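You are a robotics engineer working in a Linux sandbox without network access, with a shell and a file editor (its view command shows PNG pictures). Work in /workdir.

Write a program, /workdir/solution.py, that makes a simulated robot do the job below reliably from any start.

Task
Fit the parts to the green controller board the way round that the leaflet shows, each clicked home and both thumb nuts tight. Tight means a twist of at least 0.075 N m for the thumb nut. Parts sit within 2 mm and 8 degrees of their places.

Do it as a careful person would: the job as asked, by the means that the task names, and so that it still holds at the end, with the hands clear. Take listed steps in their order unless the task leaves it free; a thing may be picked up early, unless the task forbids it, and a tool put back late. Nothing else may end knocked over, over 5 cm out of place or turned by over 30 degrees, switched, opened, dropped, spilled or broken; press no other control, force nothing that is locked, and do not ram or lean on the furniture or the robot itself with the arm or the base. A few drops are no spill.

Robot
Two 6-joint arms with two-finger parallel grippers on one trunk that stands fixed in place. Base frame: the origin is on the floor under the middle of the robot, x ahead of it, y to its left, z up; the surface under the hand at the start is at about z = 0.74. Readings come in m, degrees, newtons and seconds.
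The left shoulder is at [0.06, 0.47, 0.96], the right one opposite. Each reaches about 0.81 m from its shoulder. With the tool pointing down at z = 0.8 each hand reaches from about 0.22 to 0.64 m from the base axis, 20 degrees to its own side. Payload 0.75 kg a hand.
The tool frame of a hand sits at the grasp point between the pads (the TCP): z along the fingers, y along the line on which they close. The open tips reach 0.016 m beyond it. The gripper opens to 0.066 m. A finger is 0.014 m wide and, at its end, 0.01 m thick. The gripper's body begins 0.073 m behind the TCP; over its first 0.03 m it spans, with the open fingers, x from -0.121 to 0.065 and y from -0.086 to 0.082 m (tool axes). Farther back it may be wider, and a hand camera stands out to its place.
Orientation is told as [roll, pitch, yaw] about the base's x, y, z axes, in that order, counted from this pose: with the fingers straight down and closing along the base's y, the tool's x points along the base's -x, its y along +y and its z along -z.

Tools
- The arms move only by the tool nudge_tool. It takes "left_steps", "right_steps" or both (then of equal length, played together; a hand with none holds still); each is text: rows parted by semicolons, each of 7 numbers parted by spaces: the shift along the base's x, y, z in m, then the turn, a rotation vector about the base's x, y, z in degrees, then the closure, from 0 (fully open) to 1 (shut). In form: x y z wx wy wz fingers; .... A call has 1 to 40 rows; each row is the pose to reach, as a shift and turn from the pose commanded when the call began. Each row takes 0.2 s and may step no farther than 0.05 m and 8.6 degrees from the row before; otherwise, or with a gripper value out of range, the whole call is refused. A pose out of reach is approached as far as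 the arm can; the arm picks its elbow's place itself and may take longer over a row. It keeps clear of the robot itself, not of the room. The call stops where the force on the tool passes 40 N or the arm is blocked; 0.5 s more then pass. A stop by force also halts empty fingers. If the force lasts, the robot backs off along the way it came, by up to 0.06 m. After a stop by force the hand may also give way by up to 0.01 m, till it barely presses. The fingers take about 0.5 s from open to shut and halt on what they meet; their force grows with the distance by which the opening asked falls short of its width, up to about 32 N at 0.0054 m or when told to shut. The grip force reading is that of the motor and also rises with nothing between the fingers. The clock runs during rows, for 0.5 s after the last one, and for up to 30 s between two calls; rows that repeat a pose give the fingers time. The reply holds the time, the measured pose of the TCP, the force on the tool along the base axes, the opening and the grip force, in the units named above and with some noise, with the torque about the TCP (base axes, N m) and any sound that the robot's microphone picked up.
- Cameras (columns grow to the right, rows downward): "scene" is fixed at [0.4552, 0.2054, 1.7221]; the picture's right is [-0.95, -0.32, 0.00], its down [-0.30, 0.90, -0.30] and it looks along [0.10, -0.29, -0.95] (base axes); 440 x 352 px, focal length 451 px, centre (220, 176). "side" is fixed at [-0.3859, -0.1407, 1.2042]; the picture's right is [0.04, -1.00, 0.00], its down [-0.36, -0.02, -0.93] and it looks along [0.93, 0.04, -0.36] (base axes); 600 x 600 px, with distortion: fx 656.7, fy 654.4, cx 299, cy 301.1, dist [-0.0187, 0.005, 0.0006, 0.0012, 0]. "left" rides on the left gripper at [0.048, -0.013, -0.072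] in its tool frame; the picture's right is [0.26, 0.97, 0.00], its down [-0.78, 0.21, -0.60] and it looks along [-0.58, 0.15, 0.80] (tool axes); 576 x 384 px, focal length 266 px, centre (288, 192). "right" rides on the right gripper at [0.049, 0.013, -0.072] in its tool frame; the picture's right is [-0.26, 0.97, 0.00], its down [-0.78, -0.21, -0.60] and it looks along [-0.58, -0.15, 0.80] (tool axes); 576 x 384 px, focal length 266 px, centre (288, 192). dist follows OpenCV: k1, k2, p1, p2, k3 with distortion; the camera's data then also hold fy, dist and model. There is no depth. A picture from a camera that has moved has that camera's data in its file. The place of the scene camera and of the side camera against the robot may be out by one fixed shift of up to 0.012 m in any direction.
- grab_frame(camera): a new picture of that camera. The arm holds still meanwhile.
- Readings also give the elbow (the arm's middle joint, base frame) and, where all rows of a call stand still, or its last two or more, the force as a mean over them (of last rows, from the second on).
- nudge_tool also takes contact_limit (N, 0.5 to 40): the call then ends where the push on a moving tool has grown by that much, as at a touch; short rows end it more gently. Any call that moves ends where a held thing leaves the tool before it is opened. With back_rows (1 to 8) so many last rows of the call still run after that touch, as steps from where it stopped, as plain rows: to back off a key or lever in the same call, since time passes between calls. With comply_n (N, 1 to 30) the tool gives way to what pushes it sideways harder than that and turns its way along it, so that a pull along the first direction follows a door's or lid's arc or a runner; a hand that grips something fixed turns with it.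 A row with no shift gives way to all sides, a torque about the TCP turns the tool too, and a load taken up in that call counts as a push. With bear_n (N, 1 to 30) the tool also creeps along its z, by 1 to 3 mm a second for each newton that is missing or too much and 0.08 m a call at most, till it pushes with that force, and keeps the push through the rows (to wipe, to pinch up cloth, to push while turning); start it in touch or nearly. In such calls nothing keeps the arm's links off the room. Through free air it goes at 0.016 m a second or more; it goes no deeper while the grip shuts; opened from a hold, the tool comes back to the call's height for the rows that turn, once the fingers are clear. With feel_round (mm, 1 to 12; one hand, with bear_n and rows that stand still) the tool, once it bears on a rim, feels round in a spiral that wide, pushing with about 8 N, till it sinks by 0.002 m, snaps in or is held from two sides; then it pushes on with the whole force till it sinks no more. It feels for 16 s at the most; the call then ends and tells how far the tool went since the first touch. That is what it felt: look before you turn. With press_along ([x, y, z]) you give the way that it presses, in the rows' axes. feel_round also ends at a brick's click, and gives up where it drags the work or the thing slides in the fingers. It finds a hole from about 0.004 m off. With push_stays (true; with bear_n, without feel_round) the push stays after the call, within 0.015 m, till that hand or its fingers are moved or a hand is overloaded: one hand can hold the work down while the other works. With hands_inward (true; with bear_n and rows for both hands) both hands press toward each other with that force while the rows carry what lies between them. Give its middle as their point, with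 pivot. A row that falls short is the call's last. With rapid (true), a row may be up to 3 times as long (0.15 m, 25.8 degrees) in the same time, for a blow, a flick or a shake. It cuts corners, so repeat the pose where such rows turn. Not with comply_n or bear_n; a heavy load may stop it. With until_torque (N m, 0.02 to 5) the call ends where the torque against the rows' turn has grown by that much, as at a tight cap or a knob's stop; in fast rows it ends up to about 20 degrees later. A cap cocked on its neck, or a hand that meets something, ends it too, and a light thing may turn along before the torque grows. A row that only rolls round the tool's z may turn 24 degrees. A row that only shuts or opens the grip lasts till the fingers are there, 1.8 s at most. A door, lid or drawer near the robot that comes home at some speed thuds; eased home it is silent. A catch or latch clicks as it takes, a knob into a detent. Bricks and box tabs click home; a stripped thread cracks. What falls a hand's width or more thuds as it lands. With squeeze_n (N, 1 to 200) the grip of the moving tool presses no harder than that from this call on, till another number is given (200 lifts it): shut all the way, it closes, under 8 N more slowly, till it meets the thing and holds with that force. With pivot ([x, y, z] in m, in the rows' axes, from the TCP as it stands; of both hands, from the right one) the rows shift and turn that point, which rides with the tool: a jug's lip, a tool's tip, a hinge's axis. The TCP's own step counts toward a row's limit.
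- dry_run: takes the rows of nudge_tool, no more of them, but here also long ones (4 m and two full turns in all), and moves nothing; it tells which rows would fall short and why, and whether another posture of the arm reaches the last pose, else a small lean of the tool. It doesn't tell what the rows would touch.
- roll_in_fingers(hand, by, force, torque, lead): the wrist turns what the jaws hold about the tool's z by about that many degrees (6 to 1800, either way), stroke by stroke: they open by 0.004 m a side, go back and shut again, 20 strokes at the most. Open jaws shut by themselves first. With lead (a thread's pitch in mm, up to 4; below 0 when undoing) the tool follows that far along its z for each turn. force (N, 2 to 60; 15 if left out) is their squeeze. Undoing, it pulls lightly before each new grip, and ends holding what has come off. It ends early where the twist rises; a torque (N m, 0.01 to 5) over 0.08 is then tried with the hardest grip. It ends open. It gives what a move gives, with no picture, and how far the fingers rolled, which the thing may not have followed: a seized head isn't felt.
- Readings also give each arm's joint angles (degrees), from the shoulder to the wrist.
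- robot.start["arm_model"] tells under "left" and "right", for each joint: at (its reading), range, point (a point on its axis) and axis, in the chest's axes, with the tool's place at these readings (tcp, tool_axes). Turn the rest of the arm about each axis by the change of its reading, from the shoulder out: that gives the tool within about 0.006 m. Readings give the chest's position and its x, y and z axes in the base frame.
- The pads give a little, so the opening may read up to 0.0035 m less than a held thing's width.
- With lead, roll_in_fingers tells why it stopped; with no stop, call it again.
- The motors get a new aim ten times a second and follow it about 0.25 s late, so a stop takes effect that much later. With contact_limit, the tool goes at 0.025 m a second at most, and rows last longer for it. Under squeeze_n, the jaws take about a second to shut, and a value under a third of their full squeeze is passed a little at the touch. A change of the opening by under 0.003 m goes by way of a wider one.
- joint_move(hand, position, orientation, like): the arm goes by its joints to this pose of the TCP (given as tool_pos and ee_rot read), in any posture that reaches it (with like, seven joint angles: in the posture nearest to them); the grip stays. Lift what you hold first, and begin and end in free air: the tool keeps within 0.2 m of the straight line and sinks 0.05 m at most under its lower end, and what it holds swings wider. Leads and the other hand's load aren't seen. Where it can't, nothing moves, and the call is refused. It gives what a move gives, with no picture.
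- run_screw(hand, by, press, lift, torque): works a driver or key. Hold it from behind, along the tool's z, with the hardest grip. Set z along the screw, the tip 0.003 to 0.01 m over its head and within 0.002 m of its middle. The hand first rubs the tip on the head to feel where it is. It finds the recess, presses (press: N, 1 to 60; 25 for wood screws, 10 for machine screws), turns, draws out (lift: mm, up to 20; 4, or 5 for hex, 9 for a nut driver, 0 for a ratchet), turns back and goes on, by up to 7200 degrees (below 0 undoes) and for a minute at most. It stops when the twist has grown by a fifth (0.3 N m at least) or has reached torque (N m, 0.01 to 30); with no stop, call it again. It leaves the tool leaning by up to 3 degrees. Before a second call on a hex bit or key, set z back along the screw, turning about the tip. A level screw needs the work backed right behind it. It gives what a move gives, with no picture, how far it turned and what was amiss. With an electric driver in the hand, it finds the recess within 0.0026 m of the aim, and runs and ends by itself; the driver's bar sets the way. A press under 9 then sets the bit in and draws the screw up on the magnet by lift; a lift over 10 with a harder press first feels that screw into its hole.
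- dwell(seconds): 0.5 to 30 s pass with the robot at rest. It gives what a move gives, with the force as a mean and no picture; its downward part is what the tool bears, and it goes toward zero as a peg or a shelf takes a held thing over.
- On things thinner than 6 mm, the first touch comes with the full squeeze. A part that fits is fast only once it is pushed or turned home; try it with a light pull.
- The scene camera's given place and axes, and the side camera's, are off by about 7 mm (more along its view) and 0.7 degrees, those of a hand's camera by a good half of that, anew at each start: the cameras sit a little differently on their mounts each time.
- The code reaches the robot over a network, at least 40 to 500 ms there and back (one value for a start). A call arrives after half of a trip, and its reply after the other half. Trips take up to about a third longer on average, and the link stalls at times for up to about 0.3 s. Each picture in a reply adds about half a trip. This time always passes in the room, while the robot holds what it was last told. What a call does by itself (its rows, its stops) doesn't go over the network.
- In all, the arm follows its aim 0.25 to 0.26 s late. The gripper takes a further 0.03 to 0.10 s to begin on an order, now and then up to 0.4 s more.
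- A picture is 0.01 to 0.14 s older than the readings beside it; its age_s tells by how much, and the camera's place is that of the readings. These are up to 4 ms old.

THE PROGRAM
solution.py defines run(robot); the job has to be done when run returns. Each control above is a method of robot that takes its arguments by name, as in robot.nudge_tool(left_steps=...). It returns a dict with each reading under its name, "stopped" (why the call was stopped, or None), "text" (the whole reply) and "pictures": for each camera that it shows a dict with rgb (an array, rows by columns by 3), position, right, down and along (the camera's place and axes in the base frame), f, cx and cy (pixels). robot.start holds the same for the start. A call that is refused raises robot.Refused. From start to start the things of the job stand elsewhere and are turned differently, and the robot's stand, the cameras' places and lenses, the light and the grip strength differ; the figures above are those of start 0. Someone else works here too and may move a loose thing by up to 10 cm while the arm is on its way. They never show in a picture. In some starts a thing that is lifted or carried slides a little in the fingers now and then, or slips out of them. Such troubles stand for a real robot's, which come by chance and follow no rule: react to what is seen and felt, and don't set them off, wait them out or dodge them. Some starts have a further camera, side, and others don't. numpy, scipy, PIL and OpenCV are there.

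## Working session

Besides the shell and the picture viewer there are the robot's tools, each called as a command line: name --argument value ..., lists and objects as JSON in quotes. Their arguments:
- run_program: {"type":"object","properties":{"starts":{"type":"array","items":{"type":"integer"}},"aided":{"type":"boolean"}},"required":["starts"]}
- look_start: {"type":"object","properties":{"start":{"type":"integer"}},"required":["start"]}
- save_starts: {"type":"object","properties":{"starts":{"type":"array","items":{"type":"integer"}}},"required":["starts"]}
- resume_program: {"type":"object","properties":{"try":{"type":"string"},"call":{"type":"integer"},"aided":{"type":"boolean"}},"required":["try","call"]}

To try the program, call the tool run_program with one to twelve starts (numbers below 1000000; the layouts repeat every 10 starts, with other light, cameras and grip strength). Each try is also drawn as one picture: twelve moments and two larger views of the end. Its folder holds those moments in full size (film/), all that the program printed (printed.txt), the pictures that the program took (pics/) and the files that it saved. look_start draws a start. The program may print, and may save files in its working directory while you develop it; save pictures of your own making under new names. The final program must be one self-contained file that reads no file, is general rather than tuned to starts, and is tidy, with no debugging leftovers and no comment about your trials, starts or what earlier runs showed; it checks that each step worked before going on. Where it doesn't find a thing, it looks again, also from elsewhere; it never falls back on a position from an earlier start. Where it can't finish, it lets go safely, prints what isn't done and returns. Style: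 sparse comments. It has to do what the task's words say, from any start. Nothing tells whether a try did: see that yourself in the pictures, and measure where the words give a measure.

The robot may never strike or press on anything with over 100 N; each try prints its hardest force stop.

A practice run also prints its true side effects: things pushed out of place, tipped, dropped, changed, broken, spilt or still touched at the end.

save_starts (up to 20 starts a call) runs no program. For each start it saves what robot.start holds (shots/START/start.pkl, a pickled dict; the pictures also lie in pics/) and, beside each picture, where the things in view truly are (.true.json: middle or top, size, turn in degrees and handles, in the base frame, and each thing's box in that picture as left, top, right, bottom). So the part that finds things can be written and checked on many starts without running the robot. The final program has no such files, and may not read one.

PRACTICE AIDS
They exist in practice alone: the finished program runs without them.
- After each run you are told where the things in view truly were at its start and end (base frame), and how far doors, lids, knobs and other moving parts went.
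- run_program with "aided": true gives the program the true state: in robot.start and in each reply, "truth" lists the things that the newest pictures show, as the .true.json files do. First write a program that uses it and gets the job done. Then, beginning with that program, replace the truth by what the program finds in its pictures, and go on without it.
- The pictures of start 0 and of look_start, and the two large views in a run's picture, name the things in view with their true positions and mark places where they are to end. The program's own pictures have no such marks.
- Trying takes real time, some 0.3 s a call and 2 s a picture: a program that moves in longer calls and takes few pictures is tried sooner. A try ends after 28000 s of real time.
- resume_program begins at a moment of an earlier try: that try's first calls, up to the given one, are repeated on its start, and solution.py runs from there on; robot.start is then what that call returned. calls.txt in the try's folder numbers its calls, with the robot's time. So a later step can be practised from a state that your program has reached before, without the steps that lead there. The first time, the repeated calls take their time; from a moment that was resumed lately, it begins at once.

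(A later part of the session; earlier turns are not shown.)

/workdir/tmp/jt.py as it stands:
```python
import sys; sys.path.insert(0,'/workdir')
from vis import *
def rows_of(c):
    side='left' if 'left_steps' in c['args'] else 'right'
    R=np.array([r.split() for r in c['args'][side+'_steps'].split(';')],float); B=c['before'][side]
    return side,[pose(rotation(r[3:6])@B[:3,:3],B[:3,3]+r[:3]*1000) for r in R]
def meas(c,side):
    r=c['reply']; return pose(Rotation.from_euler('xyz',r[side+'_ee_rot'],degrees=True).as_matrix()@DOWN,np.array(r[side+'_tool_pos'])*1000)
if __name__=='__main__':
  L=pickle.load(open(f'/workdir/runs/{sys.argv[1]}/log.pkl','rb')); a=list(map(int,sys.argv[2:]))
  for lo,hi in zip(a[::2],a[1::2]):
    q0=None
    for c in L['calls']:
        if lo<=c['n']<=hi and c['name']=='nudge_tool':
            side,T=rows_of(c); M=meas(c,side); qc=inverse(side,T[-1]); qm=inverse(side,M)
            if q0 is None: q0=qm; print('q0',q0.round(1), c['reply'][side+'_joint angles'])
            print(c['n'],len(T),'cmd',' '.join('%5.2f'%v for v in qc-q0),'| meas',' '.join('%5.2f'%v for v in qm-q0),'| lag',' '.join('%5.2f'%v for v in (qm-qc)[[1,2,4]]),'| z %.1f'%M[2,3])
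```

```bash
cd /workdir && ls && wc -l src/*.py && cat solution.py && cat tmp/e1.py
```

```text
__pycache__
bmap.py
bmap2.py
bmap3.py
bmap4.py
bmap5.py
calib.py
carve.py
crops.py
dev.py
fing.py
fing2.py
mont.py
pdata.py
pics
plot.py
pshow.py
rig.py
runs
sh2.py
shots
show.py
solution.py
src
start0
tmp
vis.py
xh.py
  219 src/board.py
  121 src/geometry.py
  148 src/hand.py
  122 src/match.py
  104 src/plan.py
  142 src/scene.py
   94 src/shapes.py
  210 src/survey.py
   87 src/view.py
  233 src/work.py
 1480 total
import sys; sys.path.insert(0,'/workdir')
from rig import *
from survey import *
def main(R):
    S=Surveyor(R); R.hands={h.side:h for h in S.hands}; S.wake(); A=S.hands[1]
    def go(q,rows=1,hold=1,jm=False):
        if jm: A.jump(q); R.calls[-1]['q']=q.copy(); return
        a=inverse(A.side,A.command); A.send([forward(A.side,x) for x in np.linspace(a,q,rows+1)[1:]]+[forward(A.side,q)]*hold); R.calls[-1]['q']=q.copy()
    for label,r,lean in (('far',555,0),('mid',430,0)):
        T=tool_pose(SHOULDER['right']*(1,1,0)+rz(50)@(r,0,880),50,lean)
        for mode,kw in (('n',{}),('long',dict(rows=4,hold=3)),('jm',dict(jm=True))):
            R.tag='set'; A.jump(A.solve(lifted(T,60))); q=A.solve(T); A.jump(q)
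            R.tag=f'{label} {mode} still'
            for k in range(5): go(q,**kw)
            R.tag=f'{label} {mode} pitch'
            for k in range(20): q=q+np.array([0,0,0,0,0.15*(1 if k<10 else -1),0]); go(q,**kw)
            R.tag=f'{label} {mode} shoulder'
            for k in range(12): q=q+np.array([0,0.12,0,0,0,0]); go(q,**kw)
            R.tag=f'{label} {mode} down'; U=forward(A.side,q)
            for k in range(16): go(inverse(A.side,lifted(U,-1.5*(k+1))),**kw)
def run(robot):
    R=Rec(robot)
    try: main(R)
    finally: R.save()
import sys; sys.path.insert(0,'/workdir'); sys.path.insert(0,'/workdir/tmp')
from jt import *
from plot import plot
L=pickle.load(open(f'/workdir/runs/{sys.argv[1]}/log.pkl','rb')); ims=[]
groups={}
for c in L['calls']:
    if 'q' in c and c['tag']!='set': groups.setdefault(' '.join(c['tag'].split()[:2]),[]).append(c)
for g,C in groups.items():
    qm=np.array([inverse('right',meas(c,'right')) for c in C]); qc=np.array([c['q'] for c in C]); t=np.diff([c['reply']['clock'] for c in C]).mean()
    e=np.array([rz(-50)@(meas(c,'right')-forward('right',c['q']))[:3,3] for c in C])
    ims+=[plot((qm-qc).T[:5],w=780,h=170,title=g+' lag: waist blue, shoulder green, elbow red, roll teal, pitch purple; %.1fs'%t),plot(e.T,w=780,h=170,title='radial blue, tang green, z red')]
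mont(ims,cols=2)
```

```bash
cd /workdir && cat src/geometry.py src/hand.py src/scene.py
```

```text
from collections import namedtuple
from copy import copy
from functools import lru_cache
from itertools import product
from operator import attrgetter

import cv2
import numpy as np
from scipy import ndimage
from scipy.optimize import least_squares
from scipy.spatial import ConvexHull
from scipy.spatial.transform import Rotation

# Lengths are in millimetres and angles in degrees; poses are 4x4 matrices.

inv = np.linalg.inv
norm = np.linalg.norm
DOWN = np.diag([-1.0, 1.0, -1.0])
SHOULDER = {'left': np.array([60.0, 470.0, 960.0]), 'right': np.array([60.0, -470.0, 960.0])}
UPPER_ARM, FOREARM, WRIST_TO_TCP, KINK = 305.85, 300.0, 199.7, 11.227


def rz(a):
    c, s = np.cos(np.radians(a)), np.sin(np.radians(a))
    return np.array([[c, -s, 0], [s, c, 0], [0, 0, 1]])


def ry(a):
    c, s = np.cos(np.radians(a)), np.sin(np.radians(a))
    return np.array([[c, 0, s], [0, 1, 0], [-s, 0, c]])


def rotation(vector):
    return cv2.Rodrigues(np.radians(np.asarray(vector, float)))[0]


def rotvec(R):
    return Rotation.from_matrix(R[:3, :3]).as_rotvec(degrees=True)


def pose(R=None, p=(0, 0, 0)):
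    T = np.eye(4)
    T[:3, 3] = p
    if R is not None:
        T[:3, :3] = R
    return T


def twist(x):
    return pose(rotation(x[3:6]), x[:3])


def untwist(T):
    return np.r_[T[:3, 3], rotvec(T)]


def shifted(T, d):
    return pose(T[:3, :3], T[:3, 3] + d)


def lifted(T, dz):
    return shifted(T, (0, 0, dz))


def apply(T, points):
    return np.asarray(points, float) @ T[:3, :3].T + T[:3, 3]


def wrap(a):
    return (a + 180) % 360 - 180


def heading(v):
    return np.degrees(np.arctan2(v[1], v[0]))


def tilt(T):
    return np.degrees(np.arccos(np.clip(T[2, 2], -1, 1)))


def box_skin(low, high, step):
    axes = [np.linspace(a, b, int((b - a) / step) + 2) for a, b in zip(low, high)]
    points = np.stack(np.meshgrid(*axes), -1).reshape(-1, 3)
    return points[((points == low) | (points == high)).any(1)]


def tool_pose(p, yaw, lean=0.0):
    """Fingers down, then leant so that they point ahead along yaw with the camera underneath."""
    return pose(rz(yaw) @ ry(-lean) @ DOWN, p)


def forward(side, q):
    base = rz(q[0])
    fore = base @ ry(q[1] + q[2])
    R = fore @ rz(q[3]) @ ry(q[4]) @ rz(q[5])
    upper = (base @ ry(q[1] + KINK))[:, 2]
    return pose(R, SHOULDER[side] + UPPER_ARM * upper + FOREARM * fore[:, 2] + WRIST_TO_TCP * R[:, 2])


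def inverse(side, T):
    """Waist, shoulder, elbow, forearm roll, wrist pitch and wrist roll; stretched out if too far."""
    w = T[:3, 3] - WRIST_TO_TCP * T[:3, 2] - SHOULDER[side]
    c = np.clip((w @ w - UPPER_ARM ** 2 - FOREARM ** 2) / (2 * UPPER_ARM * FOREARM), -1, 1)
    bend = np.arccos(c)
    upper = np.arctan2(np.hypot(w[0], w[1]), w[2])
    upper -= np.arctan2(FOREARM * np.sin(bend), UPPER_ARM + FOREARM * c)
    q = [heading(w), np.degrees(upper) - KINK, np.degrees(bend) + KINK]
    M = (rz(q[0]) @ ry(q[1] + q[2])).T @ T[:3, :3]
    roll, pitch, spin = heading(M[:, 2]), tilt(M), heading((-M[2, 0], M[2, 1]))
    if abs(roll) > 90:
        roll, pitch, spin = wrap(roll + 180), -pitch, wrap(spin + 180)
    return np.array(q + [roll, pitch, spin])


def jacobian(side, q):
    T = forward(side, q)
    columns = []
    for step in np.eye(6) * 0.01:
        U = forward(side, q + step)
        columns.append(np.r_[U[:3, 3] - T[:3, 3], rotvec(U @ inv(T))] / 0.01)
    return np.array(columns).T
from board import *

OPEN = 66.0
JOINT_RANGE = np.array([[-120, -60, 22, -85, 14, -170], [120, 69, 160, 85, 122, 170]])
STIFFNESS = np.array([3, 6, 6, 1, 3, 0.5])  # N m a degree


class Setback(Exception):
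    """A step did not work as planned."""


class Hand:
    """One arm with its gripper and camera. Poses are true ones, unless called command or reading."""

    def __init__(self, robot, side):
        self.robot, self.side, self.reply = robot, side, robot.start
        self.offsets, self.mount_shift, self.sightings = np.zeros(6), np.zeros(6), []
        self.closure, self.way, self.load = 0.0, np.ones(6), None
        self.take_stock()

    def take_stock(self):
        self.command, self.aim = self.reading, self.joints

    @property
    def reading(self):
        turn = Rotation.from_euler('xyz', self.reply[self.side + '_ee_rot'], degrees=True).as_matrix()
        return pose(turn @ DOWN, np.array(self.reply[self.side + '_tool_pos']) * 1000)

    @property
    def joints(self):
        return inverse(self.side, self.reading)

    @property
    def tool(self):
        return self.pose_at(self.joints)

    @property
    def mount(self):
        return remount(self.side, self.mount_shift)

    @property
    def width(self):
        return self.reply[self.side + '_gripper_width'] * 1000

    @property
    def force(self):
        return np.array(self.reply.get(self.side + '_mean force', self.reply[self.side + '_force']))

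    def heard(self, *sounds):
        lines = [line for line in self.reply['text'].splitlines() if line.startswith('heard')]
        return any(sound in line for sound in sounds for line in lines)

    def pose_at(self, q):
        return forward(self.side, q + self.offsets)

    def solve(self, T):
        return inverse(self.side, T) - self.offsets

    def reaches(self, T):
        q = self.solve(T)
        return bool(np.all(q > JOINT_RANGE[0]) and np.all(q < JOINT_RANGE[1]))

    def outward(self, point):
        d = (point - SHOULDER[self.side]) * (1, 1, 0)
        return d / norm(d)

    def lead(self, q):
        """How far each joint's command must lead it to overcome friction on the way to q."""
        self.way = np.where(np.abs(q - self.aim) > 0.02, np.sign(q - self.aim), self.way)
        self.aim = q
        span = norm((forward(self.side, q)[:3, 3] - SHOULDER[self.side])[:2])
        return np.where(self.way > 0, (0.12, -0.25, 0.1, 0.15, 0.15, 0.15),
                        (-0.12, -min(0.3 + 0.0045 * span, 2.9), -0.65, -0.15, -0.2, -0.15))

    def rows(self, commands):
        return ';'.join(' '.join('%.6f' % v for v in (*(T - self.command)[:3, 3] / 1000,
                                                      *rotvec(T @ inv(self.command)), self.closure))
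                        for T in commands)

    def send(self, commands, **options):
        for first in range(0, len(commands), 40):
            batch = commands[first:first + 40]
            self.reply = self.robot.nudge_tool(**{self.side + '_steps': self.rows(batch)}, **options)
            self.command = batch[-1]
            if self.reply['stopped'] or 'out of reach' in self.reply['text']:
                self.take_stock()
                raise Setback('the arm stopped short: %s' % (self.reply['stopped'] or 'out of reach'))

    def jump(self, q):
        """Go by the robot's own joint move, which also tells exactly where the command is."""
        command = forward(self.side, q)
        angles = Rotation.from_matrix(command[:3, :3] @ DOWN).as_euler('xyz', degrees=True)
        self.reply = self.robot.joint_move(hand=self.side, position=list(command[:3, 3] / 1000),
                                           orientation=list(angles))
        self.take_stock()
        if self.reply['stopped']:
            raise Setback('the arm stopped short: %s' % self.reply['stopped'])
        self.command = command

    def sweep(self, aims, push=0.0, hold=0, **options):
        """Turn the joints through the aims, pushing down with push newtons at the end."""
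        commands, a = [], inverse(self.side, self.command)
        for q in aims:
            b = q + self.lead(q)
            if push:
                b -= np.degrees(jacobian(self.side, q)[2]) / 1000 * push / STIFFNESS
            fine = [forward(self.side, joints) for joints in np.linspace(a, b, 11)]
            steps = np.array([untwist(inv(A) @ B) for A, B in zip(fine, fine[1:])])
            count = int(10 * max(norm(steps[:, :3], axis=1).max() / 42, norm(steps[:, 3:], axis=1).max() / 8)) + 1
            commands += [forward(self.side, joints) for joints in np.linspace(a, b, count + 1)[1:]]
            a = b
        self.send(commands + commands[-1:] * hold, **options)

    def straight(self, A, B, pace=15):
        """Joint aims along the straight way from pose A to pose B."""
        shift, turn = (B - A)[:3, 3], rotvec(B @ inv(A))
        count = int(max(norm(shift) / pace, norm(turn) / 6)) + 1
        shares = np.r_[[0.1 / count] if norm(shift) > 8 else [], np.arange(1, count + 1) / count]
        return [self.solve(pose(rotation(turn * s) @ A[:3, :3], A[:3, 3] + shift * s)) for s in shares]

    def line(self, T, pace=15, **options):
        self.sweep(self.straight(self.pose_at(self.aim), T, pace), **options)

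    def rise(self, height):
        self.line(lifted(self.pose_at(self.aim), height))

    def descend(self, T, heights, tolerance=0.5):
        """Come down on T in steps. The wrist, which has little friction, takes up the sideways error."""
        trim, free = np.zeros(6), [1, 3, 4]
        for step, height in enumerate([*heights, 0, 0, 0, 0, 0]):
            goal = lifted(T, height)
            q = self.solve(goal) + trim
            if -0.15 < q[1] - self.aim[1] < 0 < self.way[1]:
                q[1] = self.aim[1]
            self.sweep([q], hold=1)
            error = (goal - self.tool)[:3, 3]
            if step >= len(heights) and norm(error * (1, 1, 0.6)) < tolerance:
                break
            J = jacobian(self.side, q)[:3, free]
            trim[free] = np.clip(trim[free] + 0.75 * np.linalg.solve(J.T @ J + 0.3 * np.eye(3), J.T @ error), -1.5, 1.5)
        return error

    def grip(self, width, **options):
        self.closure = float(np.clip(1 - width / OPEN, 0, 1))
        self.send([self.command] * 3, **options)

    def look(self):
        return View(self, self.robot.grab_frame(camera=self.side)['pictures'][self.side], self.width)
from hand import *

CARRY, HIGH, BENCH = 845.0, 1060.0, 445.0
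LEAFLET_LEAN = rotation((-27, 0, 0))
BEAM = (pose(), (-200, -600, TABLE), (155, 600, 912))
BODY = np.vstack([box_skin(*corners, step) for *corners, step in (
    ((-35, -86, -100), (45, 86, -73), 14), ((-121, -38, -130), (65, 38, -73), 14),
    ((-35, -35, -240), (35, 35, -140), 35))])


def finger_points(width):
    ends = np.array([finger(sign, width, 88)[0].reshape(2, 4, 3) for sign in (1, -1)])
    return np.linspace(ends[:, 0], ends[:, 1], 18).reshape(-1, 3)


class Part:
    def __init__(self, name, T, score=0.0, share=1.0):
        self.name, self.shape, self.T, self.score, self.share = name, SHAPES[name], T, score, share

    @property
    def box(self):
        return self.T, self.shape.low, self.shape.high

    def distance(self, point):
        return self.shape.distance(apply(inv(self.T), [point]))[0]

    @property
    def centre(self):
        return apply(self.T, self.shape.centre)


class Scene:
    """What is known of the room, and moves that keep clear of it."""

    def __init__(self, robot):
        self.hands = [Hand(robot, side) for side in ('left', 'right')]
        self.board = self.leaflet = self.active = None
        self.loose, self.fitted, self.ground, self.seen = [], [], [], 0

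    def boxes(self, skip=None):
        boxes = [(pose(), (-2000, -2000, 0), (2000, 2000, TABLE)), BEAM]
        if self.board is not None:
            boxes += [(self.board, (-120, -78, -30), (120, 78, -18)), (self.board, (-110, -68, -30), (110, 68, 2))]
            boxes += [(self.board, (x - 3, y - 3, 0), (x + 3, y + 3, 19)) for x, y in ((29, -2), (95, -2), (78, -48))]
            boxes.append(self.leaflet)
        return boxes + [part.box for part in self.loose + self.fitted if part is not skip]

    def gauge(self, skip=None, table=True):
        """A function that tells how far some points keep from everything but skip."""
        frames, lows, highs = (np.array(column, float) for column in zip(*self.boxes(skip)[0 if table else 1:]))
        frames = inv(frames)
        turns = frames[:, :3, :3].transpose(1, 0, 2).reshape(-1, 3)
        origins = (frames[:, :3, 3] - (lows + highs) / 2).T[..., None]
        halves = (highs - lows).T[..., None] / 2

        def gap(points):
            off = np.abs((turns @ points.T).reshape(3, len(frames), -1) + origins) - halves
            return (np.sqrt((off.clip(0) ** 2).sum(0)) + off.max(0).clip(None, 0)).min()
        return gap

    def raised(self, hand, T, z):
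        U = lifted(T, max(0, z - T[2, 3]))
        for _ in range(60):
            if hand.reaches(U):
                break
            U = shifted(U, -4 * hand.outward(U[:3, 3]))
        return hand.solve(U)

    def tucked(self, hand, T, z):
        out = hand.outward(T[:3, 3])
        return hand.solve(tool_pose(SHOULDER[hand.side] * (1, 1, 0) + 330 * out + (0, 0, z), heading(out)))

    def route(self, hand, T):
        """Joint aims that take the hand, and what it holds, to T over everything."""
        A, gap = hand.pose_at(hand.aim), self.gauge()
        points = np.vstack([BODY, finger_points(hand.width)])
        if hand.load:
            points = np.vstack([points, apply(hand.load.T, box_skin(*hand.load.box[1:], 12))])
        ends = [hand.aim, hand.solve(T)]
        room = min(12, *(gap(apply(hand.pose_at(q), points)) - 2 for q in ends))
        low = [[]] if min(A[2, 3], T[2, 3]) > CARRY - 5 or norm((T - A)[:3, 3]) < 40 else []
        over = [[self.raised(hand, U, z) for U in (A, T)] for z in (CARRY, 870, 930, HIGH)]
        around = [[over[1][0], self.tucked(hand, A, z), self.tucked(hand, T, z), over[1][1]] for z in (950, HIGH)]
        for between in low + over + around:
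            way = [ends[0], *between, ends[1]]
            if all(gap(apply(hand.pose_at(q), points)) > room for a, b in zip(way, way[1:])
                   for q in np.linspace(a, b, int(np.abs(b - a).max() / 3) + 2)):
                return way[1:]
        raise Setback('no clear way')

    def travel(self, hand, T):
        if self.active not in (None, hand):
            self.park(self.active)
        self.active = hand
        way = self.route(hand, T)
        if hand.tool[2, 3] < CARRY - 10 and len(way) > 1:
            hand.line(hand.pose_at(way.pop(0)))
        last = way.pop() if T[2, 3] < CARRY - 10 and len(way) > 1 else None
        hand.sweep(way, hold=2 if last is None else 0)
        if last is not None:
            hand.line(T, hold=2)

    def perch(self, hand, turn=30, span=220, lean=0):
        """A pose high over everything, with the arm turned inward."""
        yaw = turn if hand.side == 'right' else -turn
        return tool_pose(SHOULDER[hand.side] * (1, 1, 0) + rz(yaw) @ (span, 0, HIGH), yaw, lean)

    def room(self, gap, T, points):
        """How far the points of a tool at T keep from things and from the sides of the bench."""
        points = apply(T, points)
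        if self.board is None:
            return gap(points)
        return min(gap(points), BENCH - np.abs(apply(inv(self.board), points)[:, 0]).max())

    def park(self, hand):
        self.active = hand
        self.travel(hand, self.perch(hand))
        self.active = None

    def viewpoint(self, hand, point, distance, spins=range(-150, 151, 30), leans=range(-15, 46, 15), floor=0):
        """A pose from which the hand's camera sees the point steeply and clear of the fingers, or None."""
        choices = []
        for lean, spin, aside, stretch in product(leans, spins, (14, 24), (1, 1.2, 1.5, 1.9)):
            R = tool_pose((0, 0, 0), heading(hand.outward(point)), lean)[:3, :3] @ rz(spin)
            sight = ry(-aside)[:, 2]
            T = pose(R, point - R @ (hand.mount[:3, 3] + distance * stretch * sight))
            slant = np.degrees(np.arccos(-(R @ sight)[2]))
            cost = stretch + (max(0, slant - 22) / 25) ** 2 + np.abs(hand.solve(T) - hand.aim).max() / 400
            choices.append((cost + abs(lean) / 200, lifted(T, max(0, floor - T[2, 3]))))
        gap, points = self.gauge(), np.vstack([BODY, finger_points(OPEN)])
        for _, T in sorted(choices, key=lambda choice: choice[0]):
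            sight = np.linspace(point + (0, 0, 40), (T @ hand.mount)[:3, 3], 12)[2:]
            if hand.reaches(T) and self.room(gap, T, points) > 16 and gap(sight) > 14:
                return T
        return None

    def look_at(self, hand, point, distance, **choices):
        T = self.viewpoint(hand, point, distance, **choices)
        if T is None:
            return None
        self.travel(hand, T)
        return hand.look()
```

```bash
cd /workdir && cat src/plan.py src/work.py rig.py tmp/sol_full.py tmp/jt.py
```

```text
from survey import *

# For each kind of part: the height of the fingertips, the top of the gripped faces, and how far it goes in.
Fit = namedtuple('Fit', 'tips top depth')
FITS = {'driver': Fit(6.3, 10.1, 6), 'relay': Fit(15, 26, 7), 'processor': Fit(6.3, 10.1, 6),
        'radio': Fit(6.3, 10.1, 6), 'display': Fit(6.3, 10.1, 8), 'nut': Fit(8, 13, 6.5),
        'wide terminal': Fit(11, 21, 8), 'narrow terminal': Fit(11, 21, 8), 'fuse': Fit(12.5, 22, 10),
        'knob': Fit(5, 15, 12)}
PAD = np.array([(x, 0, 15.6 - up) for up in np.arange(0, 16, 0.5) for x in np.arange(-7, 12, 0.2)
                if -1.5 - 0.36 * up <= x <= 8.2 + 0.2 * up])
Grasp = namedtuple('Grasp', 'hold width cost')
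Plan = namedtuple('Plan', 'cost hand grasp start goal final')
cost_of = attrgetter('cost')
Choice = namedtuple('Choice', 'cost grasp place')


@lru_cache(None)
def grasps(name):
    """Poses of the tool in the part's frame, with the pads flat on two opposite faces."""
    shape, fit, found = SHAPES[name], FITS[name], []
    for yaw, lean in product(range(0, shape.period or 1, 90), range(-48, 55, 6)):
        sides = (shape.corners @ rz(yaw))[:, 1]
        pad = apply(tool_pose((0, 0, 0), 0, lean), PAD)
        height = fit.tips - pad[:, 2].min()
        along = apply(pose(rz(-yaw)), shape.centre)[0] - pad[pad[:, 2] + height < fit.top, 0].mean()
        hold = tool_pose(rz(yaw) @ (along, (sides.max() + sides.min()) / 2, height), yaw, lean)
        if np.ptp(sides) < 50:
            found.append(Grasp(hold, np.ptp(sides), (lean / 25) ** 2 + (fit.top < 11 and yaw % 180 > 0)))
    return found


def strain(hand, T):
    """How awkward it is for the arm to come down on a pose; infinite if it can't."""
    if not (hand.reaches(T) and hand.reaches(lifted(T, 35))):
        return np.inf
    q = hand.solve(T)
    return (max(0, 48 - q[2]) / 12) ** 2 + (max(0, 30 - q[4]) / 10) ** 2 + (q[5] / 300) ** 2


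class Planner(Surveyor):
    def crowding(self, gap, T, width):
        """How tight it is for the tool to come down on a pose; infinite if it would touch something."""
        fingers, body = (min(self.room(gap, lifted(T, height), points) for height in (0, 15, 35))
                         for points in (finger_points(width), BODY))
        return (2.5 / fingers) ** 2 + (12 / body) ** 2 if fingers > 1 and body > 4 else np.inf

    def choose(self, hand, gap, shape, place, grasp, skews=(0,)):
        """The cost of a grasp on a part at a place, which may count as turned by its symmetry or by a skew."""
        options = []
        for turn, skew in product(range(0, 360, shape.period or 20), skews if shape.period else (0,)):
            T = turned(place @ pose(rz(turn)), apply(place, shape.centre), (0, 0, skew))
            options.append((Choice(strain(hand, T @ grasp.hold) + (skew / 7) ** 2, grasp, T), abs(skew) / 2))
        best = Choice(np.inf, grasp, place)
        for choice, wider in sorted(options, key=lambda option: option[0].cost):
            if choice.cost + 0.5 < best.cost:
                cost = choice.cost + self.crowding(gap, choice.place @ grasp.hold, grasp.width + 8 + wider)
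                best = min(best, choice._replace(cost=cost), key=cost_of)
        return best

    def spots(self):
        """Places that are surely on the table."""
        corners = apply(self.board, [(x, y, 0) for x in (-115, 115) for y in (-75, 75)])[:, :2]
        hull = ConvexHull(np.vstack([corners, *self.ground])).equations
        points = self.field()[::12, ::12][self.seen[::12, ::12] > 0.5] * (1, 1, 0) + (0, 0, TABLE)
        return points[(points[:, :2] @ hull[:, :2].T + hull[:, 2]).max(1) < 0]

    def plan(self, part, seat):
        """The easiest next move of a part: to its seat, or first to a free spot on the table."""
        gap, shape = self.gauge(part), part.shape
        picks = [self.choose(self.main, gap, shape, part.T, grasp) for grasp in grasps(part.name)]
        fits = [self.choose(self.main, gap, shape, seat, grasp) for grasp in grasps(part.name)]
        if part.name == 'nut':
            fits = [fit._replace(cost=fit.cost + ((180 - tilt(fit.grasp.hold)) / 2.5) ** 4) for fit in fits]
        best = min((Plan(pick.cost + pick.grasp.cost + fit.cost, self.main, pick.grasp, pick.place, fit.place, True)
                    for pick, fit in zip(picks, fits)), key=cost_of)
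        fit = min(fits, key=lambda fit: fit.cost + fit.grasp.cost)
        for hand, toll in ((self.main, 5), (self.helper, 9)):
            if fit.cost + fit.grasp.cost + toll > best.cost:
                break
            pick = min((self.choose(hand, gap, shape, part.T, grasp, range(-40, 41, 10)) for grasp in grasps(part.name)),
                       key=lambda pick: pick.cost + pick.grasp.cost)
            cost = pick.cost + pick.grasp.cost + fit.cost + fit.grasp.cost + toll
            if cost < best.cost:
                extra, stage = self.staging(part, gap, hand, pick.grasp, fit.grasp)
                best = min(best, Plan(cost + extra, hand, pick.grasp, pick.place, stage, False), key=cost_of)
        return best

    def staging(self, part, gap, hand, first, second):
        """A pose on the table where one hand can leave the part and the main hand can take it up."""
        apart, options = self.gauge(part, table=False), []
        for spot in self.spots():
            free = apart(spot[None] + (0, 0, 5)) - part.shape.radius
            if free > 10:
                for yaw in range(0, 360, 20):
                    T = pose(rz(yaw), spot)
                    options.append((strain(hand, T @ first.hold) + 10 / free + norm(spot - part.centre) / 500, T))
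        best = (np.inf, None)
        for cost, T in sorted(options, key=lambda option: option[0]):
            if cost + 0.7 < best[0]:
                cost += self.choose(self.main, gap, part.shape, T, second).cost
            if cost + 0.5 < best[0]:
                best = min(best, (cost + self.crowding(gap, T @ first.hold, first.width + 8), T),
                           key=lambda option: option[0])
        return best
from plan import *

# The leaflet's order, with each part's seat in the board's frame.
STEPS = [('driver', -84, 47, 2.5), ('driver', -44, 47, 2.5), ('driver', -4, 47, 2.5),
         ('relay', 42, 47, 2.5), ('relay', 88, 47, 2.5), ('processor', -72, 2, 2.5), ('radio', -16, 2, 2.5),
         ('display', 62, -2, 2.5), ('nut', 29, -2, 12.6), ('nut', 95, -2, 12.6),
         ('wide terminal', -82, -48, 0), ('narrow terminal', -34, -48, 0), ('fuse', 18, -48, 0), ('knob', 78, -48, 7)]


def note(*things):
    pass


def tag(text):
    pass


def found(match, shape):
    return match.share > 0.35 and match.score > 0.06 * shape.radius ** 2


def squared(held, grasp, shape):
    """A part's pose in the tool's frame once the pads have centred it and turned it parallel."""
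    ideal = inv(grasp.hold)
    centre = apply(ideal, shape.centre)
    pitched = turned(ideal, centre, rotvec(held @ grasp.hold) * (0, 1, 0))
    return shifted(pitched, (apply(held, shape.centre) - centre) * (1, 0, 1))


class Fitter(Planner):
    def inspect(self, part):
        """Look at a loose part and its neighbours from close by."""
        hands = [hand for hand in self.hands if hand.sightings]
        hand = min(hands, key=lambda hand: max(norm(part.centre - SHOULDER[hand.side]), 650) + 30 * (hand is self.helper))
        tag('inspect ' + part.name)
        view = self.look_at(hand, part.centre, 135)
        if view is None:
            return []
        view = view.without([BEAM, self.leaflet])
        match = search(part.shape, part.T, [view], 10)[0]
        note('inspect', part.name, match.score, match.share, untwist(inv(part.T) @ match.T)[[0, 1, 5]])
        if found(match, part.shape):
            part.T, part.score, part.share = match
        else:
            self.lose(part)
        self.observe([view], upright(SHAPES), 0.3)
        if part not in self.loose:
            raise Setback('the %s is not where it was' % part.name)
        return [view]

    def opening(self, part, T, grasp):
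        """A width at which the fingers pass between a part and its neighbours."""
        gap = self.gauge(part, table=False)

        def room(width):
            points = np.vstack([apply(lifted(T, height), finger_points(width)) for height in (0, 8)])
            return min(gap(points), part.shape.distance(apply(inv(part.T), points)).min(), 6.5) - width / 1000

        return max(np.arange(grasp.width + 6, OPEN, 2), key=room)

    def sight(self, hand, part, views, reach):
        """Correct a part's pose by a new picture; the earlier ones help if it has stayed put."""
        view = hand.look().without([BEAM, self.leaflet])
        match = refine(part.shape, part.T, close_ups(part.shape, part.T, [view], 8), level_grid(reach, 0.2))
        change = untwist(inv(part.T) @ match.T)
        note('  sight', match.score, match.share, change[[0, 1, 5]])
        if not found(match, part.shape) or norm(change[:2]) > reach - 0.5 or abs(change[5]) > 9:
            raise Setback('the %s is not where it was' % part.name)
        views = [view] + [old for old in views if old.hand is hand]
        return refine(part.shape, match.T, close_ups(part.shape, match.T, views), level_grid(2, 0.1), steps=(3,)).T

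    def pick(self, part, plan, views):
        hand, grasp = plan.hand, plan.grasp
        hold = inv(part.T) @ plan.start @ grasp.hold
        width = self.opening(part, part.T @ hold, grasp)
        tag('hover ' + part.name)
        hand.grip(width)
        self.travel(hand, lifted(part.T @ hold, 35))
        part.T = self.sight(hand, part, views, 6)
        hand.grip(self.opening(part, part.T @ hold, grasp))
        tag('down ' + part.name)
        error = hand.descend(part.T @ hold, (22, 12, 6, 2.5), 0.7)
        note('  down', error)
        if norm(error) > 2.5:
            raise Setback('the fingers did not get round the %s' % part.name)
        part.T = self.sight(hand, part, views, 3)
        tag('shut ' + part.name)
        before = hand.tool
        hand.grip(0)
        note('  width', hand.width - grasp.width, untwist(inv(before) @ hand.tool))
        if not -2.6 < hand.width - grasp.width < (1 if plan.final else 12):
            hand.grip(width)
            raise Setback('the grip on the %s failed' % part.name)
        held = squared(inv(hand.tool) @ part.T @ hold @ inv(grasp.hold), grasp, part.shape)
        hand.load = Part(part.name, held)
        self.loose.remove(part)
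        self.in_hand(hand, hand.look())
        hand.line(hand.pose_at(self.raised(hand, hand.tool, CARRY)))
        tag('lifted ' + part.name)
        self.in_hand(hand, hand.look())

    def in_hand(self, hand, view):
        load = hand.load
        view = copy(view)
        patch = Patch(view, hand.mount, load.centre, load.shape.radius + 6, load.shape.radius / 45)
        shifts = level_grid(4, 0.1)[..., [0, 2, 1]]
        free = refine(load.shape, load.T, [patch], shifts, (0, 1, 0), (4, 2))
        fixed = best_shift(load.shape, load.T, [patch], shifts[40:41])
        note('  hand', fixed.score, fixed.share, (fixed.T - load.T)[0, 3], 'free', free.score,
             (apply(free.T, load.shape.centre) - load.centre)[[0, 2]], rotvec(free.T @ inv(load.T))[1])

    def release(self, hand, T, spare=8):
        part, hand.load = Part(hand.load.name, T), None
        hand.sweep([hand.joints])
        hand.grip(hand.width + spare)
        hand.rise(30)
        return part

    def set_down(self, plan):
        hand = plan.hand
        tag('stage')
        T = plan.goal @ inv(hand.load.T)
        self.travel(hand, hand.pose_at(self.raised(hand, T, CARRY)))
        hand.line(lifted(T, 20))
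        note('  set down', hand.descend(lifted(T, 0.3), (10, 5, 2), 0.8))
        self.loose.append(self.release(hand, plan.goal, 14))

    def seat_seen(self, hand, view, seat):
        """A seat's pose as the board's print shows it from here."""
        marks = register(view, self.board, 2)
        local = seat if marks is None else view.camera @ inv(marks[0]) @ inv(self.board) @ seat
        note('  board', marks and len(marks[1][0]), untwist(inv(seat) @ local))
        return local if norm((local - seat)[:3, 3]) < 3 else seat

    def present(self, hand, seat):
        """Bring the held part to just above its socket."""
        depth = FITS[hand.load.name].depth
        tag('carry')
        self.travel(hand, hand.pose_at(self.raised(hand, seat @ inv(hand.load.T), CARRY)))
        hand.line(lifted(seat @ inv(hand.load.T), depth + 14), hold=1)
        tag('over ' + hand.load.name)
        view = hand.look()
        seat = self.seat_seen(hand, view, seat)
        self.in_hand(hand, view)
        error = hand.descend(lifted(seat @ inv(hand.load.T), depth + 1.5), (8, 4, 1.5))
        note('  over', error)
        tag('entry ' + hand.load.name)
        hand.look()
        return seat

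    def insert(self, hand, seat):
        name = hand.load.name
        seat = self.present(hand, seat)
        depth, start = FITS[name].depth + 1.5, hand.pose_at(hand.aim)
        tag('push ' + name)
        for share, push in ((0.35, 0), (0.7, 0), (1, 0), (1, 6), (1, 12), (1, 18), (1, 24)):
            hand.sweep([hand.solve(lifted(start, -share * depth))], push, hold=1)
            snapped = hand.heard('snap', 'click')
            note('   ', push, untwist(inv(seat) @ hand.tool @ hand.load.T), hand.force[2], snapped)
            if snapped:
                break
        hand.look()
        self.fitted.append(self.release(hand, seat))
        tag('left ' + name)
        hand.look()

    def screw(self, hand, seat):
        raise NotImplementedError

    def calibrate_helper(self):
        hand = self.helper
        tag('helper')
        x = 40 * np.sign(apply(inv(self.board), SHOULDER[hand.side])[0])
        board = None
        for spins in ((120, 150), (-30, 0, 30), (-120, -150), (-90, 90)):
            view = self.look_at(hand, apply(self.board, (x, -10, 0)), 200, spins=spins)
            if view is None:
                continue
            if board is None:
                seen = spot_board(view)[1]
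                seen = seen if seen[:3, 0] @ self.board[:3, 0] > 0 else seen @ pose(rz(180))
            marks = register(view, seen if board is None else board, 12 if board is None else 8)
            note('helper', marks and len(marks[1][0]))
            if marks:
                hand.sightings.append((view.joints, marks[1]))
                board = calibrate(hand, seen if board is None else board, True)
        if board is None:
            raise Setback('the second hand could not see the board')
        self.join_frames(board)

    def join_frames(self, board):
        """Find both waists' errors from where each arm sees the board."""
        def apart(turns):
            A, B = (turned(T, SHOULDER[hand.side], (0, 0, turn))
                    for T, hand, turn in zip((self.board, board), (self.main, self.helper), turns))
            return np.r_[untwist(inv(A) @ B)[[0, 1, 5]] / (2, 2, 0.3), turns / 2]

        turns = least_squares(apart, np.zeros(2)).x
        note('waists', turns, apart(turns)[:3] * (2, 2, 0.3))
        self.main.offsets[0] += turns[0]
        self.helper.offsets[0] += turns[1]
        change = turned(pose(), SHOULDER[self.main.side], (0, 0, turns[0]))
        self.board, self.leaflet = change @ self.board, (change @ self.leaflet[0], *self.leaflet[1:])
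        self.ground = [apply(change, (*point, 0))[:2] for point in self.ground]
        for part in self.loose + self.fitted:
            part.T = change @ part.T

    def move_on(self, name, place):
        """Move a part of this kind one stage on; true once it is fitted."""
        self.seek(name)
        seat = self.board @ pose(None, place)
        parts = [part for part in self.loose if part.name == name]
        parts = [part for part in parts if part.score > 0.4 * max(map(score_of, parts))]
        plan, part = min(((self.plan(part, seat), part) for part in parts), key=lambda pair: pair[0].cost)
        if plan.hand is self.helper and not self.helper.sightings:
            self.calibrate_helper()
            return False
        views = self.inspect(part)
        plan = self.plan(part, seat)
        note('plan', name, plan.hand.side, plan.final, plan.cost, 180 - tilt(plan.grasp.hold), part.centre)
        if plan.cost == np.inf:
            raise Setback('the %s is out of reach' % name)
        if not plan.hand.sightings:
            return False
        self.pick(part, plan, views)
        if not plan.final:
            self.set_down(plan)
            self.loose[-1].score = 1e4
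        elif name == 'nut':
            self.screw(plan.hand, plan.goal)
        else:
            self.insert(plan.hand, plan.goal)
        return plan.final
"""dev harness: records every call and picture"""
import sys,pickle,time,traceback; sys.path.insert(0,'/workdir/src')
import numpy as np, cv2
np.set_printoptions(precision=2,suppress=True,linewidth=200)
NAMES={'driver module':'driver','plug-in relay':'relay','processor module':'processor','radio module':'radio','display module':'display','thumb nut':'nut','wide terminal block':'wide terminal','narrow terminal block':'narrow terminal','cartridge fuse':'fuse','push-on knob':'knob'}
class Rec:
    def __init__(s,robot):
        s.robot=robot; s.start=robot.start; s.Refused=robot.Refused; s.calls=[]; s.pics=[]; s.tag=''; s.truth=robot.start.get('truth'); s.hands={}; s.extra={}; s.n=0; s.last=robot.start
    def __getattr__(s,name):
        f=getattr(s.robot,name)
        def g(**k):
            before={h:H.command.copy() for h,H in s.hands.items()}
            r=f(**k); s.n+=1
            if 'truth' in r: s.truth=r['truth']
            if name=='grab_frame':
                c=k['camera']; p=dict(r['pictures'][c]); H=s.hands.get(c)
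                p['rgb']=cv2.imencode('.png',p['rgb'])[1].ravel(); p.update(tag=s.tag,cam=c,n=s.n,truth=r.get('truth'))
                if H: p.update(w=H.width,offsets=H.offsets.copy(),mount_shift=H.mount_shift.copy())
                s.pics.append(p)
            else:
                if name!='dry_run': s.last=r
                s.calls.append(dict(name=name,args=k,tag=s.tag,n=s.n,before=before,offsets={h:H.offsets.copy() for h,H in s.hands.items()},reply={a:b for a,b in r.items() if a not in('pictures','arm_model','truth')}))
            return r
        return g
    def save(s): pickle.dump(dict(log=s.pics,calls=s.calls,extra=s.extra),open('log.pkl','wb'))
def news(reply):
    """the reply's lines that are not plain readings"""
    return ' | '.join(l for l in reply['text'].split('\n') if not l.startswith(('left_','right_','chest','clock','left joints','right joints')))
def load(run):
    L=pickle.load(open(f'/workdir/runs/{run}/log.pkl','rb'))
    for p in L['log']:
        if p['rgb'].ndim==1: p['rgb']=cv2.imdecode(p['rgb'],1)
    return L
def fmt(x):
    if isinstance(x,np.ndarray): return '['+' '.join('%.1f'%v for v in x.ravel())+']'
    if isinstance(x,(float,np.floating)): return '%.2f'%x if abs(x)<10 else '%.0f'%x
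    return str(x)
def wire(R,*mods):
    f=open('notes.txt','w')
    def note(*a): print(R.n,*map(fmt,a),file=f,flush=True)
    def tag(t): R.tag=t
    for m in mods: m.note=note; m.tag=tag
    return note
def checkpoint(S,R,name):
    hs=[(h,h.robot) for h in S.hands]
    for h,_ in hs: h.robot=None
    keep=[h.reply for h in S.hands]
    for h in S.hands: h.reply={k:v for k,v in h.reply.items() if k!='pictures'}
    pickle.dump((S,R.n),open(f'cp_{name}.pkl','wb'))
    for h,r in hs: h.robot=r
def restore(R,run,name):
    S,n=pickle.load(open(f'/workdir/runs/{run}/cp_{name}.pkl','rb'))
    for h in S.hands: h.robot=R
    R.n=n; R.hands={h.side:h for h in S.hands}; return S
import sys; sys.path.insert(0,'/workdir')
from rig import *
import work
from work import *
def main(R):
    note=wire(R,work)
    S=Fitter(R); R.hands={h.side:h for h in S.hands}
    R.tag='find'; S.wake(); S.find_board(); A=S.main
    note(A.side,A.offsets,A.mount_shift,S.board[:3,3],heading(S.board[:3,0])); R.extra['board']=S.board; R.extra['main']=A.side
    R.tag='survey'; S.survey(); note(' '.join('%s:%d'%(p.name[:3],p.score) for p in S.loose))
    for k,(name,*place) in enumerate(STEPS):
        checkpoint(S,R,k); note('STEP',k,name)
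        if name=='nut': continue
        for attempt in range(6):
            try:
                if S.move_on(name,place): break
            except Setback as e:
                note('SETBACK',e)
                if S.active.load: return
                S.active.rise(30)
def run(robot):
    R=Rec(robot)
    try: main(R)
    finally: R.save(); print('cpu',time.process_time())
import sys; sys.path.insert(0,'/workdir')
from vis import *
def rows_of(c):
    side='left' if 'left_steps' in c['args'] else 'right'
    R=np.array([r.split() for r in c['args'][side+'_steps'].split(';')],float); B=c['before'][side]
    return side,[pose(rotation(r[3:6])@B[:3,:3],B[:3,3]+r[:3]*1000) for r in R]
def meas(c,side):
    r=c['reply']; return pose(Rotation.from_euler('xyz',r[side+'_ee_rot'],degrees=True).as_matrix()@DOWN,np.array(r[side+'_tool_pos'])*1000)
if __name__=='__main__':
  L=pickle.load(open(f'/workdir/runs/{sys.argv[1]}/log.pkl','rb')); a=list(map(int,sys.argv[2:]))
  for lo,hi in zip(a[::2],a[1::2]):
    q0=None
    for c in L['calls']:
        if lo<=c['n']<=hi and c['name']=='nudge_tool':
            side,T=rows_of(c); M=meas(c,side); qc=inverse(side,T[-1]); qm=inverse(side,M)
            if q0 is None: q0=qm; print('q0',q0.round(1), c['reply'][side+'_joint angles'])
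            print(c['n'],len(T),'cmd',' '.join('%5.2f'%v for v in qc-q0),'| meas',' '.join('%5.2f'%v for v in qm-q0),'| lag',' '.join('%5.2f'%v for v in (qm-qc)[[1,2,4]]),'| z %.1f'%M[2,3])
```

```bash
cd /workdir && python tmp/e1.py 015_start20 && ls runs
```

```text
002_start6
003_start0
004_start3
005_start3
005_start4
006_start4
007_start7
008_start9
009_start3
009_start4
010_start3
010_start4
010_start7
011_start4
012_start3
012_start6
013_start10
013_start13
013_start15
013_start18
014_start20
014_start21
014_start24
014_start27
015_start20
```

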